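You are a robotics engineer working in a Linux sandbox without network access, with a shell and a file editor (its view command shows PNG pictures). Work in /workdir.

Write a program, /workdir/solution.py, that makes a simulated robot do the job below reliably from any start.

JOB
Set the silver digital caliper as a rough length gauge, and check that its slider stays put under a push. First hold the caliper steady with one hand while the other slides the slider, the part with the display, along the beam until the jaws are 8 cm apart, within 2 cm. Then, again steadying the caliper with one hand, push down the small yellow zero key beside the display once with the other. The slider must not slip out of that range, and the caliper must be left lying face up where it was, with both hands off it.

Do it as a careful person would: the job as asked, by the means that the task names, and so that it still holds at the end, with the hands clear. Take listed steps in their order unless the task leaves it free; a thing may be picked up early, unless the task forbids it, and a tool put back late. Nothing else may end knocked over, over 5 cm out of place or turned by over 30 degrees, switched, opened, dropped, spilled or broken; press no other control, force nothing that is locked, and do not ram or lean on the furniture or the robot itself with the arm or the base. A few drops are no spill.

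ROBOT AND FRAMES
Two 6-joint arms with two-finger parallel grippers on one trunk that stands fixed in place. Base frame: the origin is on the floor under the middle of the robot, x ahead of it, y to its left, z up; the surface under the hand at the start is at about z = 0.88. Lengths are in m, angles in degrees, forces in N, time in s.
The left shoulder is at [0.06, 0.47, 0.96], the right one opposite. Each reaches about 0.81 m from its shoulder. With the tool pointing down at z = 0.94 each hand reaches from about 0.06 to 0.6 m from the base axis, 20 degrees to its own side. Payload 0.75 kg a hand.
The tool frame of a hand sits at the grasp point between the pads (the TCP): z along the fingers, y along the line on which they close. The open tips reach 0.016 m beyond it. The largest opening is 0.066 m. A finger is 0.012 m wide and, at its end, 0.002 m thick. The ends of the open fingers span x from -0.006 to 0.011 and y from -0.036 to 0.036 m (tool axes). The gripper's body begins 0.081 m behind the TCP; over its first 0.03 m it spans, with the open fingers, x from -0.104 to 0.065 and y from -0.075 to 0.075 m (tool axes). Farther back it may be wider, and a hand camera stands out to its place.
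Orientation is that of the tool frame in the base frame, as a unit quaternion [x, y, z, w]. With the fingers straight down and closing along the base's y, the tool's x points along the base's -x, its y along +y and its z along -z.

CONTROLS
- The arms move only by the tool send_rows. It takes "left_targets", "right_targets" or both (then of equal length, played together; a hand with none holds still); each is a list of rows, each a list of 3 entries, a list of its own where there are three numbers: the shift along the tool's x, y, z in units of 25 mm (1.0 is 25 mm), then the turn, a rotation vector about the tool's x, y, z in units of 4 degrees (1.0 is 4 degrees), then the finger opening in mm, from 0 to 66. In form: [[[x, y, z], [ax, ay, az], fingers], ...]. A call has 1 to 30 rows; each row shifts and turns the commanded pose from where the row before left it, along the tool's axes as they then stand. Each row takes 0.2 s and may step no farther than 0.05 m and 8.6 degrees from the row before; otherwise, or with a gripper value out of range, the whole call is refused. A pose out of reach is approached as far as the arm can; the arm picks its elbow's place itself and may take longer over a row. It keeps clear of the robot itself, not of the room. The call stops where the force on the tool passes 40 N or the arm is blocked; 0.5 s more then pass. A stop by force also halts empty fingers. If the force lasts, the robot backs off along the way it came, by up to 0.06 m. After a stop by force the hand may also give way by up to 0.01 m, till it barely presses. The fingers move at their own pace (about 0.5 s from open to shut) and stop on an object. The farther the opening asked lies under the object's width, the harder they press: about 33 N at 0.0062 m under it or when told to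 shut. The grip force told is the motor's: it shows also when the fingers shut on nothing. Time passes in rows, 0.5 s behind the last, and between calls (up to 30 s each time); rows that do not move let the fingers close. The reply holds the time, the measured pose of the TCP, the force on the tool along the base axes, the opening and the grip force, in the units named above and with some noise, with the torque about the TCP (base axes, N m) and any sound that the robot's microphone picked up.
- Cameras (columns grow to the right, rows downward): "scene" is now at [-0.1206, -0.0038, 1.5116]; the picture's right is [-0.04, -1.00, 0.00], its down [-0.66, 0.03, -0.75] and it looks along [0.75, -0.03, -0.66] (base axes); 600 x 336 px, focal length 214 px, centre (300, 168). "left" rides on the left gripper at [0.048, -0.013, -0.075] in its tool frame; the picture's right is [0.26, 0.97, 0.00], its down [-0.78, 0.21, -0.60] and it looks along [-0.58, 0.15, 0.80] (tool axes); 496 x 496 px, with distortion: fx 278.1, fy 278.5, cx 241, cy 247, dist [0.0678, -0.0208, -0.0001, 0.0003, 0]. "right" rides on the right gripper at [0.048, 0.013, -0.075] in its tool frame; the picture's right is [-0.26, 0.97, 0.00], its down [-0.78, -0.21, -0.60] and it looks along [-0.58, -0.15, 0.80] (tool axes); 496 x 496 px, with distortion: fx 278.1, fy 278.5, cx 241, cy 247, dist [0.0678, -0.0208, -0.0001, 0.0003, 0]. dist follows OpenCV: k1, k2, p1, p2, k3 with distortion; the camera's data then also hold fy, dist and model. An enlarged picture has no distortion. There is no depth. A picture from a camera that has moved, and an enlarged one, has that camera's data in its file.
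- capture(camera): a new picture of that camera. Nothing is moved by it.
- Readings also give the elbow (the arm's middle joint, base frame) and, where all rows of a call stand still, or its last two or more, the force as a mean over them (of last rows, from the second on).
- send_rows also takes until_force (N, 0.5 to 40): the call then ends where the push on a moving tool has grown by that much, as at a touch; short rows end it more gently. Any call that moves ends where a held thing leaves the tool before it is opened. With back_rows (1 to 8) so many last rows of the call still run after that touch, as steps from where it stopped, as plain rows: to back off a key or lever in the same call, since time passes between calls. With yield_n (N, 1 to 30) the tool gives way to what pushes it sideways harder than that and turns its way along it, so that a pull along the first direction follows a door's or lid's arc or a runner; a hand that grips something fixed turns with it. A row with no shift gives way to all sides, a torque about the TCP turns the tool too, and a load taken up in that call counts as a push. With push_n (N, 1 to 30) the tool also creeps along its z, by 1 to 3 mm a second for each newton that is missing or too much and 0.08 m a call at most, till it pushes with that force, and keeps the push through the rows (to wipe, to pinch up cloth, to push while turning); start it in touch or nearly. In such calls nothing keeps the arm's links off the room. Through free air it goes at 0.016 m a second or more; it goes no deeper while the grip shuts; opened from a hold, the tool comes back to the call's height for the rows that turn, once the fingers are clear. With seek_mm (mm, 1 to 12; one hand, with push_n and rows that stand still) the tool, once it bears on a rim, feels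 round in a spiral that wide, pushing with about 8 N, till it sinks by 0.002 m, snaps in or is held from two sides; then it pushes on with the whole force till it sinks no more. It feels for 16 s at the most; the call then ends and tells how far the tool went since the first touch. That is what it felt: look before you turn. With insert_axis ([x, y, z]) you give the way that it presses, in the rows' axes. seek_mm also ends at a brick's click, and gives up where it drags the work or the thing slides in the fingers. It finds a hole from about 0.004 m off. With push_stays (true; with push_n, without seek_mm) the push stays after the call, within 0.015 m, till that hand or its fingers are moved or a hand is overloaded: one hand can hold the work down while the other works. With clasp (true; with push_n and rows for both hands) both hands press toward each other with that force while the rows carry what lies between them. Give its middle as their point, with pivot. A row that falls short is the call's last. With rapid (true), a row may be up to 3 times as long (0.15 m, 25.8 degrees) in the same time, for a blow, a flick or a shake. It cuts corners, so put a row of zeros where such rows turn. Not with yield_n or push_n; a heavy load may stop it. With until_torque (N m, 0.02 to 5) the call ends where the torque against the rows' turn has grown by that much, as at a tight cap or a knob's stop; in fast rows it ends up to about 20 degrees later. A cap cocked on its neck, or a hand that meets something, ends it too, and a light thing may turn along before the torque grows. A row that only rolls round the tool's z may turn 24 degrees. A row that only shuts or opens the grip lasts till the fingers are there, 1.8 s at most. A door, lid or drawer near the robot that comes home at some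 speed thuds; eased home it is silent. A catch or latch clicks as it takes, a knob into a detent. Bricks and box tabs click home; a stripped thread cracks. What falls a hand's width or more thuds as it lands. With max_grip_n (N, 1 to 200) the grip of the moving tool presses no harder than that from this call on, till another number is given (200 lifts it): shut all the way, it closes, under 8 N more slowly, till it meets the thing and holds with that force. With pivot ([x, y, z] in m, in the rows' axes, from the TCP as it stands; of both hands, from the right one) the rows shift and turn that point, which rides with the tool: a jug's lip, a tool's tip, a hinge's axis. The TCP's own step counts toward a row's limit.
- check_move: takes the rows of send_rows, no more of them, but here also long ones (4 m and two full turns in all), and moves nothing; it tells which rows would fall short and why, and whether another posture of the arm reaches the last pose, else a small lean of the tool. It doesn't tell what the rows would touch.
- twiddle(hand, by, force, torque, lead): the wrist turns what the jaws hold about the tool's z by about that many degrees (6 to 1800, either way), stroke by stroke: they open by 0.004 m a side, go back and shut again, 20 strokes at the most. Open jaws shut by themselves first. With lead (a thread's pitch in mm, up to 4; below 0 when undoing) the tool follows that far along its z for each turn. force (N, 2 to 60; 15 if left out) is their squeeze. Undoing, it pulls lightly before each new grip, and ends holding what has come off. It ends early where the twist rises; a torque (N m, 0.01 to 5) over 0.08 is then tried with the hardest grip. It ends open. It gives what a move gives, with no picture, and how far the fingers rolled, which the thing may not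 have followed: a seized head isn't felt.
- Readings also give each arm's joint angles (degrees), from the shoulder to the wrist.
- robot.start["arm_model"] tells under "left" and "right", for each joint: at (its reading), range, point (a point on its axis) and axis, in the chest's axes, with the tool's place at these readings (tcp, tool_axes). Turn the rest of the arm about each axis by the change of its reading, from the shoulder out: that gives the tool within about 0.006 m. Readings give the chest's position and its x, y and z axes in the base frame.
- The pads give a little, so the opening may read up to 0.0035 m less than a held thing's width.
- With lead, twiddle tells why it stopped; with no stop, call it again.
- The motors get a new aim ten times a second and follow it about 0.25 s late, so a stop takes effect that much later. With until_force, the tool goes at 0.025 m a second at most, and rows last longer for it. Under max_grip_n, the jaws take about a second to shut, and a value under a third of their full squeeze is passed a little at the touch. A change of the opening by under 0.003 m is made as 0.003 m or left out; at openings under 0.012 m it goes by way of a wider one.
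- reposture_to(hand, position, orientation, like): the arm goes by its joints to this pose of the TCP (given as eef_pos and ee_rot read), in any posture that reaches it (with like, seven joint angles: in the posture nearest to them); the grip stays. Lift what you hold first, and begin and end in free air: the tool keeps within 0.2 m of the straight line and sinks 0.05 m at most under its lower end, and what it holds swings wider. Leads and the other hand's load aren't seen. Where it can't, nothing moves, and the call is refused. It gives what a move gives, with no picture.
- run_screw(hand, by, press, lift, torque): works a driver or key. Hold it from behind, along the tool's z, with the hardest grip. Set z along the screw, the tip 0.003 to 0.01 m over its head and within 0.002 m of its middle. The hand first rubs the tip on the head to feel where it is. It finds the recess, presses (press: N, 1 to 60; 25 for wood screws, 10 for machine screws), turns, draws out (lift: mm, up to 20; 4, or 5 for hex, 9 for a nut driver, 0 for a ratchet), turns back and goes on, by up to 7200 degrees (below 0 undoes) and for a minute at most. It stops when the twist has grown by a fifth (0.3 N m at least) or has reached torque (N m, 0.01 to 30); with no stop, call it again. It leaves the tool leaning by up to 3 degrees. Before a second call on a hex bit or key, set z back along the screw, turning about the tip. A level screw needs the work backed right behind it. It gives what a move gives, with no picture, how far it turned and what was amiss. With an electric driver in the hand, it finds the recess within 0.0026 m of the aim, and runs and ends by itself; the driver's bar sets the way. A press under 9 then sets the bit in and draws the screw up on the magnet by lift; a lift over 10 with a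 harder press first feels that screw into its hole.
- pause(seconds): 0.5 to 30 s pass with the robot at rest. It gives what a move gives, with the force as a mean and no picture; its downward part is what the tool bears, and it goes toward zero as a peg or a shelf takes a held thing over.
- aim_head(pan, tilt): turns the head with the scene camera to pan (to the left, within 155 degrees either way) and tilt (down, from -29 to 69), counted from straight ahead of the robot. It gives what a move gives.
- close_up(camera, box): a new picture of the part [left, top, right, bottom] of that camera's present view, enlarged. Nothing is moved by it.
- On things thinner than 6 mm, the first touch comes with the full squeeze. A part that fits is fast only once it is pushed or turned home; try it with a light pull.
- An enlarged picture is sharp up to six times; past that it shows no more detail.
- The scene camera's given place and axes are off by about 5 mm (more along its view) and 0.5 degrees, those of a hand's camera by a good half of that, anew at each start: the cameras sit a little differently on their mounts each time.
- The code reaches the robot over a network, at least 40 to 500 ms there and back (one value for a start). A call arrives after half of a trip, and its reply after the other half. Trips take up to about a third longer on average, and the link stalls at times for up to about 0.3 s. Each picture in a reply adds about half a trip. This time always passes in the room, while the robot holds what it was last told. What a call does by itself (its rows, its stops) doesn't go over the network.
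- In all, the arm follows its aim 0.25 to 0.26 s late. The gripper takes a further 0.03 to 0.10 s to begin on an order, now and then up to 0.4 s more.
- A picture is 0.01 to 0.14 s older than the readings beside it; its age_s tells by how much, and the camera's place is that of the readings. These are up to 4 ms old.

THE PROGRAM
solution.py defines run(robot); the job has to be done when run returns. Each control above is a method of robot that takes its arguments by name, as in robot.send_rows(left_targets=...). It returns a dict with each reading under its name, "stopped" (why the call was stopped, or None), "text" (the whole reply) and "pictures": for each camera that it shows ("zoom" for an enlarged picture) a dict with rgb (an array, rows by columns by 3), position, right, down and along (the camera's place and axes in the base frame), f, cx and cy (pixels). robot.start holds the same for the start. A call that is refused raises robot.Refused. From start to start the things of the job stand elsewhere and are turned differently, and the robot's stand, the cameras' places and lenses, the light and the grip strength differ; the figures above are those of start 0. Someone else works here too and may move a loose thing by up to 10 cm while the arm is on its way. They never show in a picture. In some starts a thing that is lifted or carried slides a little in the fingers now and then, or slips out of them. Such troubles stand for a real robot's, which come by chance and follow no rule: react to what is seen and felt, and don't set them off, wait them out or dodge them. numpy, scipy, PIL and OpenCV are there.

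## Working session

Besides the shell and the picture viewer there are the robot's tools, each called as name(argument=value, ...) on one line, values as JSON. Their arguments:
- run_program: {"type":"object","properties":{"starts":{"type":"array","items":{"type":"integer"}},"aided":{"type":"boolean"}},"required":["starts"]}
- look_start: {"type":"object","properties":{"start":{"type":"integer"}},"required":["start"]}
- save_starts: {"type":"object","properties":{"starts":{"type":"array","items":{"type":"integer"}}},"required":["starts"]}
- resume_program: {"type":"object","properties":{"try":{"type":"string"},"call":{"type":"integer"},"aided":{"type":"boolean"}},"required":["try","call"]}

Start 0 reads:
time: 0.0
left_eef_pos: [0.3092, 0.1733, 1.1232]
left_ee_rot: [0.0, 1.0, 0.004, -0.003]
left_contact_force: [0.2, 1.2, 0.2]
left_torque: [0.01, 0.02, 0.03]
left_width: 0.0661
left_grip_force: 0.0
left_joint angles: [49.9, 7.7, 0.0, 68.1, 0.1, 104.9, 49.9]
left_elbow: [0.124, 0.3941, 1.2489]
right_eef_pos: [0.281, -0.0731, 1.1226]
right_ee_rot: [0.0, 1.0, -0.005, -0.002]
right_contact_force: [-0.2, -0.1, 0.9]
right_torque: [-0.02, 0.02, -0.02]
right_width: 0.0661
right_grip_force: 0.1
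right_joint angles: [60.9, 24.6, 0.0, 42.9, 0.0, 113.1, 60.8]
right_elbow: [0.147, -0.3131, 1.2081]
chest position: [0.0001, 0.0, 0.9599]
chest axes: [[1.0, 0.0, 0.0], [0.0, 1.0, 0.0], [0.0, 0.0, 1.0]]
head pan, tilt: [-2.5, 41.6]
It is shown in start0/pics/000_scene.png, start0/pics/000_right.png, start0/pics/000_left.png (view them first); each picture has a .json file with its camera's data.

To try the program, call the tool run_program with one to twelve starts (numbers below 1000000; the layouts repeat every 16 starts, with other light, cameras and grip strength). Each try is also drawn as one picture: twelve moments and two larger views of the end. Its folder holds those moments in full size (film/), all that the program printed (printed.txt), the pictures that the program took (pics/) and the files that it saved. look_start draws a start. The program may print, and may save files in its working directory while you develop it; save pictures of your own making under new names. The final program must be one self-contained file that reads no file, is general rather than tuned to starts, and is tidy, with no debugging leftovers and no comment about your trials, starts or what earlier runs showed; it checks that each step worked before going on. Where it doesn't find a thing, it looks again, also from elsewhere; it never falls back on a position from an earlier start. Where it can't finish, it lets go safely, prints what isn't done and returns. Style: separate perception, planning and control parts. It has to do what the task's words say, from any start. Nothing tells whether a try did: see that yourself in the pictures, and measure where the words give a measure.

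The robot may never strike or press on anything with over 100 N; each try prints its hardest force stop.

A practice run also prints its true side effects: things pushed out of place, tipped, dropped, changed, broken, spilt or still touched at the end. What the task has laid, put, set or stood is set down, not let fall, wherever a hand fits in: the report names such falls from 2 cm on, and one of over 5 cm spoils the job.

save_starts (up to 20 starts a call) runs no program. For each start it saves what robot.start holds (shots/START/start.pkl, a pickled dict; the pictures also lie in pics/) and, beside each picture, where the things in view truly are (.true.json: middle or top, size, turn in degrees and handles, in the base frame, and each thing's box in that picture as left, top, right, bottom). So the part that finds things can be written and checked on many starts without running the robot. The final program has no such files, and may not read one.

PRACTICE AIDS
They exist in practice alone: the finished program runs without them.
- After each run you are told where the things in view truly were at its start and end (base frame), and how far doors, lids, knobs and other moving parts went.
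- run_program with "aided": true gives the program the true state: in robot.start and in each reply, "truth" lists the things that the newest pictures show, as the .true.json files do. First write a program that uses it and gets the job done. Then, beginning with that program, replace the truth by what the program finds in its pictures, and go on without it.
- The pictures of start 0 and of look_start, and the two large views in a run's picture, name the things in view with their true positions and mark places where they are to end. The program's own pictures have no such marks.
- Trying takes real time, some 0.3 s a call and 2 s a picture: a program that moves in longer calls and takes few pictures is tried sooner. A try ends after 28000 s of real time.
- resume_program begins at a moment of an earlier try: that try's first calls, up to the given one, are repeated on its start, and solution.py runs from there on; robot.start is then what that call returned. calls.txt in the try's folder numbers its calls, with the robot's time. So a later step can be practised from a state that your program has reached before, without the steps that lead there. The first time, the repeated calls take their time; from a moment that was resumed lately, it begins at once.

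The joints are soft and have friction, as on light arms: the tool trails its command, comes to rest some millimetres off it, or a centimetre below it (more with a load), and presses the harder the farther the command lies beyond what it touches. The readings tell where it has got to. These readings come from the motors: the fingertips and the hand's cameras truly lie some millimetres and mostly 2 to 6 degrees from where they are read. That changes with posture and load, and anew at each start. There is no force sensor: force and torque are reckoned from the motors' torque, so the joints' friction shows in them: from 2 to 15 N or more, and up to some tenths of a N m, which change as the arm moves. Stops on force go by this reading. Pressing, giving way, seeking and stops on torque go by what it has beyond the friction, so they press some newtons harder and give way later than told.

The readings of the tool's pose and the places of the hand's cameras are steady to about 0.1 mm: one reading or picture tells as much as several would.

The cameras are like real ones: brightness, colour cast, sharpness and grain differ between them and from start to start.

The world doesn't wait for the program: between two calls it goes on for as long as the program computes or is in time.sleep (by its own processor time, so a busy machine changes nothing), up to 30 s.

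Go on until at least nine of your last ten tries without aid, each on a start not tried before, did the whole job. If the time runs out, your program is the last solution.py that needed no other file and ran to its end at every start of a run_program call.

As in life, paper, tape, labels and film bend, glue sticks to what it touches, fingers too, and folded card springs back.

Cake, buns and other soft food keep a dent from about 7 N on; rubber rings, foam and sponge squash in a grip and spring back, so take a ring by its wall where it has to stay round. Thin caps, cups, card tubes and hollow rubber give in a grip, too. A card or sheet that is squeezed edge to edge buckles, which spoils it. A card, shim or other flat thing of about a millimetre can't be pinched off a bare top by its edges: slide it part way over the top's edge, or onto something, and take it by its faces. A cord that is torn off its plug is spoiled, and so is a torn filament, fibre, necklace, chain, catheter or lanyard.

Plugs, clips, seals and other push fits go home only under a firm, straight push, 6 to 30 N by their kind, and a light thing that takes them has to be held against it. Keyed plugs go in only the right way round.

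```bash
cd /workdir; ls -laR . | head -50; cat start0/pics/*.json; nproc; python3 -V; python3 -c "import cv2, scipy, numpy; print(cv2.__version__, scipy.__version__, numpy.__version__)"
```

```text
.:
total 16
drwxr-xr-x  4 agent agent 4096 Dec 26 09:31 .
drwxr-xr-x 22 root  root  4096 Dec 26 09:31 ..
drwxr-xr-x  2 agent agent 4096 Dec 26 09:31 pics
drwxr-xr-x  3 agent agent 4096 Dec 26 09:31 start0

./pics:
total 8
drwxr-xr-x 2 agent agent 4096 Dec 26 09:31 .
drwxr-xr-x 4 agent agent 4096 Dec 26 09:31 ..

./start0:
total 12
drwxr-xr-x 3 agent agent 4096 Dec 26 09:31 .
drwxr-xr-x 4 agent agent 4096 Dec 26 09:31 ..
drwxr-xr-x 2 agent agent 4096 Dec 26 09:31 pics

./start0/pics:
total 928
drwxr-xr-x 2 agent agent   4096 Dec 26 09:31 .
drwxr-xr-x 3 agent agent   4096 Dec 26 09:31 ..
-rw-r--r-- 1 agent agent    276 Jan  1  1970 000_left.json
-rw-r--r-- 1 agent agent 336880 Jan  1  1970 000_left.png
-rw-r--r-- 1 agent agent    277 Jan  1  1970 000_right.json
-rw-r--r-- 1 agent agent 301294 Jan  1  1970 000_right.png
-rw-r--r-- 1 agent agent    200 Jan  1  1970 000_scene.json
-rw-r--r-- 1 agent agent 285694 Jan  1  1970 000_scene.png
{"position": [0.2621, 0.1607, 1.198], "right": [-0.2555, 0.9668, 0.0105], "down": [0.7801, 0.1998, 0.5929], "along": [0.5711, 0.1597, -0.8052], "f": 278.1, "cx": 241.0, "cy": 247.0, "fy": 278.5, "dist": [0.0678, -0.0208, -0.0001, 0.0003, 0], "model": "radial", "age_s": 0.076}{"position": [0.2315, -0.0589, 1.1964], "right": [0.2556, 0.9668, -0.01], "down": [0.778, -0.1995, 0.5957], "along": [0.5739, -0.1601, -0.8032], "f": 278.1, "cx": 241.0, "cy": 247.0, "fy": 278.5, "dist": [0.0678, -0.0208, -0.0001, 0.0003, 0], "model": "radial", "age_s": 0.069}{"position": [-0.1206, -0.0038, 1.5116], "right": [-0.0438, -0.999, 0.0], "down": [-0.6632, 0.0291, -0.7479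], "along": [0.7471, -0.0328, -0.6639], "f": 213.7, "cx": 300.0, "cy": 168.0, "age_s": 0.078}2
Python 3.13.15
4.12.0 1.16.1 2.3.5
```

View /workdir/start0/pics/000_scene.png

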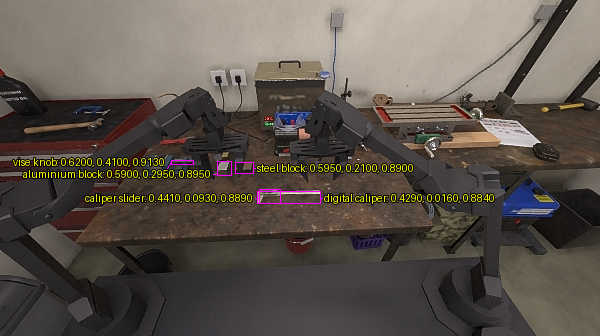

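View /workdir/start0/pics/000_right.png

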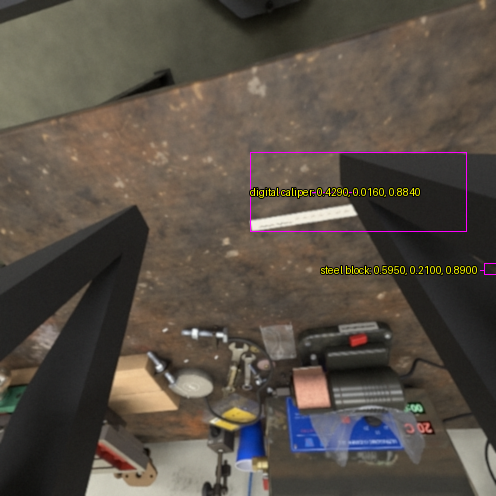

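View /workdir/start0/pics/000_left.png

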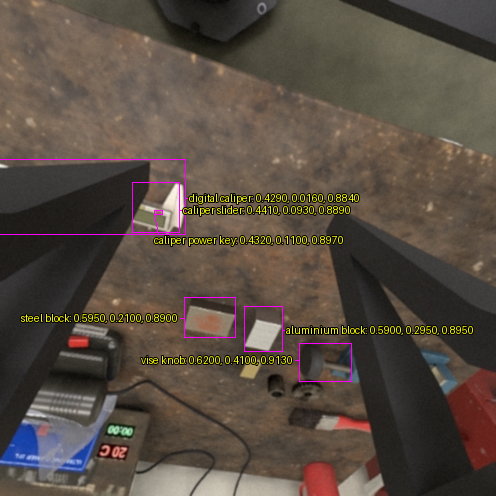

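save_starts(starts=[0,1,2,3,4,5,6,7,8,9,10,11,12,13,14,15])

```text
shots/0: start.pkl, pics/000_scene.true.json, pics/000_right.true.json, pics/000_left.true.json
shots/1: start.pkl, pics/000_scene.true.json, pics/000_right.true.json, pics/000_left.true.json
shots/2: start.pkl, pics/000_scene.true.json, pics/000_right.true.json, pics/000_left.true.json
shots/3: start.pkl, pics/000_scene.true.json, pics/000_right.true.json, pics/000_left.true.json
shots/4: start.pkl, pics/000_scene.true.json, pics/000_right.true.json, pics/000_left.true.json
shots/5: start.pkl, pics/000_scene.true.json, pics/000_right.true.json, pics/000_left.true.json
shots/6: start.pkl, pics/000_scene.true.json, pics/000_right.true.json, pics/000_left.true.json
shots/7: start.pkl, pics/000_scene.true.json, pics/000_right.true.json, pics/000_left.true.json
shots/8: start.pkl, pics/000_scene.true.json, pics/000_right.true.json, pics/000_left.true.json
shots/9: start.pkl, pics/000_scene.true.json, pics/000_right.true.json, pics/000_left.true.json
shots/10: start.pkl, pics/000_scene.true.json, pics/000_right.true.json, pics/000_left.true.json
shots/11: start.pkl, pics/000_scene.true.json, pics/000_right.true.json, pics/000_left.true.json
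shots/12: start.pkl, pics/000_scene.true.json, pics/000_right.true.json, pics/000_left.true.json
shots/13: start.pkl, pics/000_scene.true.json, pics/000_right.true.json, pics/000_left.true.json
shots/14: start.pkl, pics/000_scene.true.json, pics/000_right.true.json, pics/000_left.true.json
shots/15: start.pkl, pics/000_scene.true.json, pics/000_right.true.json, pics/000_left.true.json
```

```bash
cd /workdir; cat shots/0/pics/000_scene.true.json; echo; cat shots/0/pics/000_left.true.json; echo; python3 -c "
import pickle
d=pickle.load(open('shots/0/start.pkl','rb'))
for k,v in d.items():
    if k=='pictures':
        for c,p in v.items(): print(c,{a:(b if a!='rgb' else b.shape) for a,b in p.items()})
    else: print(k,':',v)
"
```

```text
{"time_s": 0.0, "things": [{"name": "digital caliper", "centre": [0.429, 0.016, 0.884], "size": [0.244, 0.072, 0.003], "yaw": -91.0, "tilt": 1, "foot_top_z": [0.88, 0.888], "box": [257, 191, 320, 203]}, {"name": "caliper slider", "centre": [0.441, 0.093, 0.889], "handles": [[0.442, 0.07, 0.89]], "moves": "slides", "axis": [-0.02, -1.0, -0.02], "now": -0.0, "shut_open": [0.0, 0.15], "box": [259, 189, 280, 203]}, {"name": "caliper power key", "centre": [0.432, 0.11, 0.897], "handles": [[0.432, 0.11, 0.898]], "moves": "slides", "axis": [0.0, 0.02, -1.0], "now": -0.0, "shut_open": [0.0, 0.001]}, {"name": "steel block", "centre": [0.595, 0.21, 0.89], "size": [0.07, 0.05, 0.02], "yaw": -90.0, "tilt": 0, "foot_top_z": [0.88, 0.9], "box": [235, 162, 253, 173]}, {"name": "aluminium block", "centre": [0.59, 0.295, 0.895], "size": [0.04, 0.06, 0.03], "yaw": -90.0, "tilt": 0, "foot_top_z": [0.88, 0.91], "box": [217, 161, 231, 175]}, {"name": "vise knob", "centre": [0.62, 0.41, 0.913], "handles": [[0.62, 0.388, 0.913]], "moves": "turns", "axis": [0.0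, 1.0, 0.0], "pivot": [0.62, 0.526, 0.913], "now": -0.0, "shut_open": [0.0, 360.0], "box": [171, 160, 193, 164]}]}
{"time_s": 0.0, "things": [{"name": "digital caliper", "centre": [0.429, 0.016, 0.884], "size": [0.244, 0.072, 0.003], "yaw": -91.0, "tilt": 1, "foot_top_z": [0.88, 0.888], "box": [-15, 159, 185, 234]}, {"name": "caliper slider", "centre": [0.441, 0.093, 0.889], "handles": [[0.442, 0.07, 0.89]], "moves": "slides", "axis": [-0.02, -1.0, -0.02], "now": -0.0, "shut_open": [0.0, 0.15], "box": [132, 182, 179, 232]}, {"name": "caliper power key", "centre": [0.432, 0.11, 0.897], "handles": [[0.432, 0.11, 0.898]], "moves": "slides", "axis": [0.0, 0.02, -1.0], "now": -0.0, "shut_open": [0.0, 0.001], "box": [154, 210, 162, 214]}, {"name": "steel block", "centre": [0.595, 0.21, 0.89], "size": [0.07, 0.05, 0.02], "yaw": -90.0, "tilt": 0, "foot_top_z": [0.88, 0.9], "box": [184, 297, 235, 337]}, {"name": "aluminium block", "centre": [0.59, 0.295, 0.895], "size": [0.04, 0.06, 0.03], "yaw": -90.0, "tilt": 0, "foot_top_z": [0.88, 0.91], "box": [244, 306, 282, 351]}, {"name": "vise knob", "centre": [0.62, 0.41, 0.913], "handles": [[0.62, 0.388, 0.913]], "moves": "turns", "axis": [0.0, 1.0, 0.0], "pivot": [0.62, 0.526, 0.913], "now": -0.0, "shut_open": [0.0, 360.0], "box": [299, 343, 351, 381]}]}
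stopped : None
text : time: 0.0
left_eef_pos: [0.3092, 0.1733, 1.1232]
left_ee_rot: [0.0, 1.0, 0.004, -0.003]
left_contact_force: [0.2, 1.2, 0.2]
left_torque: [0.01, 0.02, 0.03]
left_width: 0.0661
left_grip_force: 0.0
left_joint angles: [49.9, 7.7, 0.0, 68.1, 0.1, 104.9, 49.9]
left_elbow: [0.124, 0.3941, 1.2489]
right_eef_pos: [0.281, -0.0731, 1.1226]
right_ee_rot: [0.0, 1.0, -0.005, -0.002]
right_contact_force: [-0.2, -0.1, 0.9]
right_torque: [-0.02, 0.02, -0.02]
right_width: 0.0661
right_grip_force: 0.1
right_joint angles: [60.9, 24.6, 0.0, 42.9, 0.0, 113.1, 60.8]
right_elbow: [0.147, -0.3131, 1.2081]
chest position: [0.0001, 0.0, 0.9599]
chest axes: [[1.0, 0.0, 0.0], [0.0, 1.0, 0.0], [0.0, 0.0, 1.0]]
head pan, tilt: [-2.5, 41.6]
time : 0.0
left_eef_pos : [0.3092, 0.1733, 1.1232]
left_ee_rot : [0.0, 1.0, 0.004, -0.003]
left_contact_force : [0.2, 1.2, 0.2]
left_torque : [0.01, 0.02, 0.03]
left_width : 0.0661
left_grip_force : 0.0
left_joint angles : [49.9, 7.7, 0.0, 68.1, 0.1, 104.9, 49.9]
left_elbow : [0.124, 0.3941, 1.2489]
right_eef_pos : [0.281, -0.0731, 1.1226]
right_ee_rot : [0.0, 1.0, -0.005, -0.002]
right_contact_force : [-0.2, -0.1, 0.9]
right_torque : [-0.02, 0.02, -0.02]
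right_width : 0.0661
right_grip_force : 0.1
right_joint angles : [60.9, 24.6, 0.0, 42.9, 0.0, 113.1, 60.8]
right_elbow : [0.147, -0.3131, 1.2081]
chest position : [0.0001, 0.0, 0.9599]
chest axes : [[1.0, 0.0, 0.0], [0.0, 1.0, 0.0], [0.0, 0.0, 1.0]]
head pan, tilt : [-2.5, 41.6]
scene {'position': array([-0.1206, -0.0038,  1.5116]), 'right': array([-0.0438, -0.999 ,  0.    ]), 'down': array([-0.6632,  0.0291, -0.7479]), 'along': array([ 0.7471, -0.0328, -0.6639]), 'f': 213.7, 'cx': 300.0, 'cy': 168.0, 'age_s': 0.078, 'rgb': (336, 600, 3)}
right {'position': array([ 0.2315, -0.0589,  1.1964]), 'right': array([ 0.2556,  0.9668, -0.01  ]), 'down': array([ 0.778 , -0.1995,  0.5957]), 'along': array([ 0.5739, -0.1601, -0.8032]), 'f': 278.1, 'cx': 241.0, 'cy': 247.0, 'fy': 278.5, 'dist': array([ 0.0678, -0.0208, -0.0001,  0.0003,  0.    ]), 'model': 'radial', 'age_s': 0.069, 'rgb': (496, 496, 3)}
left {'position': array([0.2621, 0.1607, 1.198 ]), 'right': array([-0.2555,  0.9668,  0.0105]), 'down': array([0.7801, 0.1998, 0.5929]), 'along': array([ 0.5711,  0.1597, -0.8052]), 'f': 278.1, 'cx': 241.0, 'cy': 247.0, 'fy': 278.5, 'dist': array([ 0.0678, -0.0208, -0.0001,  0.0003,  0.    ]), 'model': 'radial', 'age_s': 0.076, 'rgb': (496, 496, 3)}
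arm_model : {'left': {'at': [49.94, 7.67, 0.0, 68.13, 0.06, 104.89, 49.88], 'range': [[-175.0, 175.0], [-104.0, 70.0], [0.0, 0.0], [2.0, 178.0], [-175.0, 175.0], [-105.0, 126.0], [-175.0, 175.0]], 'point': [[0.06, 0.47, -0.048], [0.06, 0.47, 0.0], [0.06, 0.47, 0.0], [0.1237, 0.3942, 0.2894], [0.2485, 0.2458, 0.3385], [0.3109, 0.1716, 0.363], [0.31, 0.1725, 0.2583]], 'axis': [[0.0, 0.0, -1.0], [0.7654, 0.6436, 0.0], [0.0, 0.0, 0.0], [0.7654, 0.6436, 0.0], [-0.6239, 0.742, -0.2454], [0.7656, 0.6434, -0.001], [0.0084, -0.0084, 0.9999]], 'slides': [False, False, False, False, False, False, False], 'tcp': [0.3093, 0.1733, 0.1633], 'tool_axes': [[-1.0, 0.0005, 0.0076], [0.0006, 1.0, 0.0084], [-0.0076, 0.0084, -0.9999]]}, 'right': {'at': [60.91, 24.63, 0.0, 42.91, -0.02, 113.1, 60.85], 'range': [[-175.0, 175.0], [-104.0, 70.0], [0.0, 0.0], [2.0, 178.0], [-175.0, 175.0], [-105.0, 126.0], [-175.0, 175.0]], 'point': [[0.06, -0.47, -0.0481], [0.06, -0.47, 0.0], [0.06, -0.47, 0.0], [0.1471, -0.3134, 0.2479], [0.237, -0.1519, 0.3243], [0.2819, -0.0712, 0.3625], [0.2814, -0.0722, 0.2577]], 'axis': [[0.0, 0.0, 1.0], [-0.8738, 0.4862, 0.0], [0.0, 0.0, 0.0], [-0.8738, 0.4862, 0.0], [0.4493, 0.8076, 0.382], [-0.8738, 0.4864, -0.0004], [-0.0051, -0.01, -0.9999]], 'slides': [False, False, False, False, False, False, False], 'tcp': [0.281, -0.0732, 0.1627], 'tool_axes': [[-1.0, -0.0001, 0.0043], [-0.0002, 1.0, -0.01], [-0.0043, -0.01, -0.9999]]}}
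```

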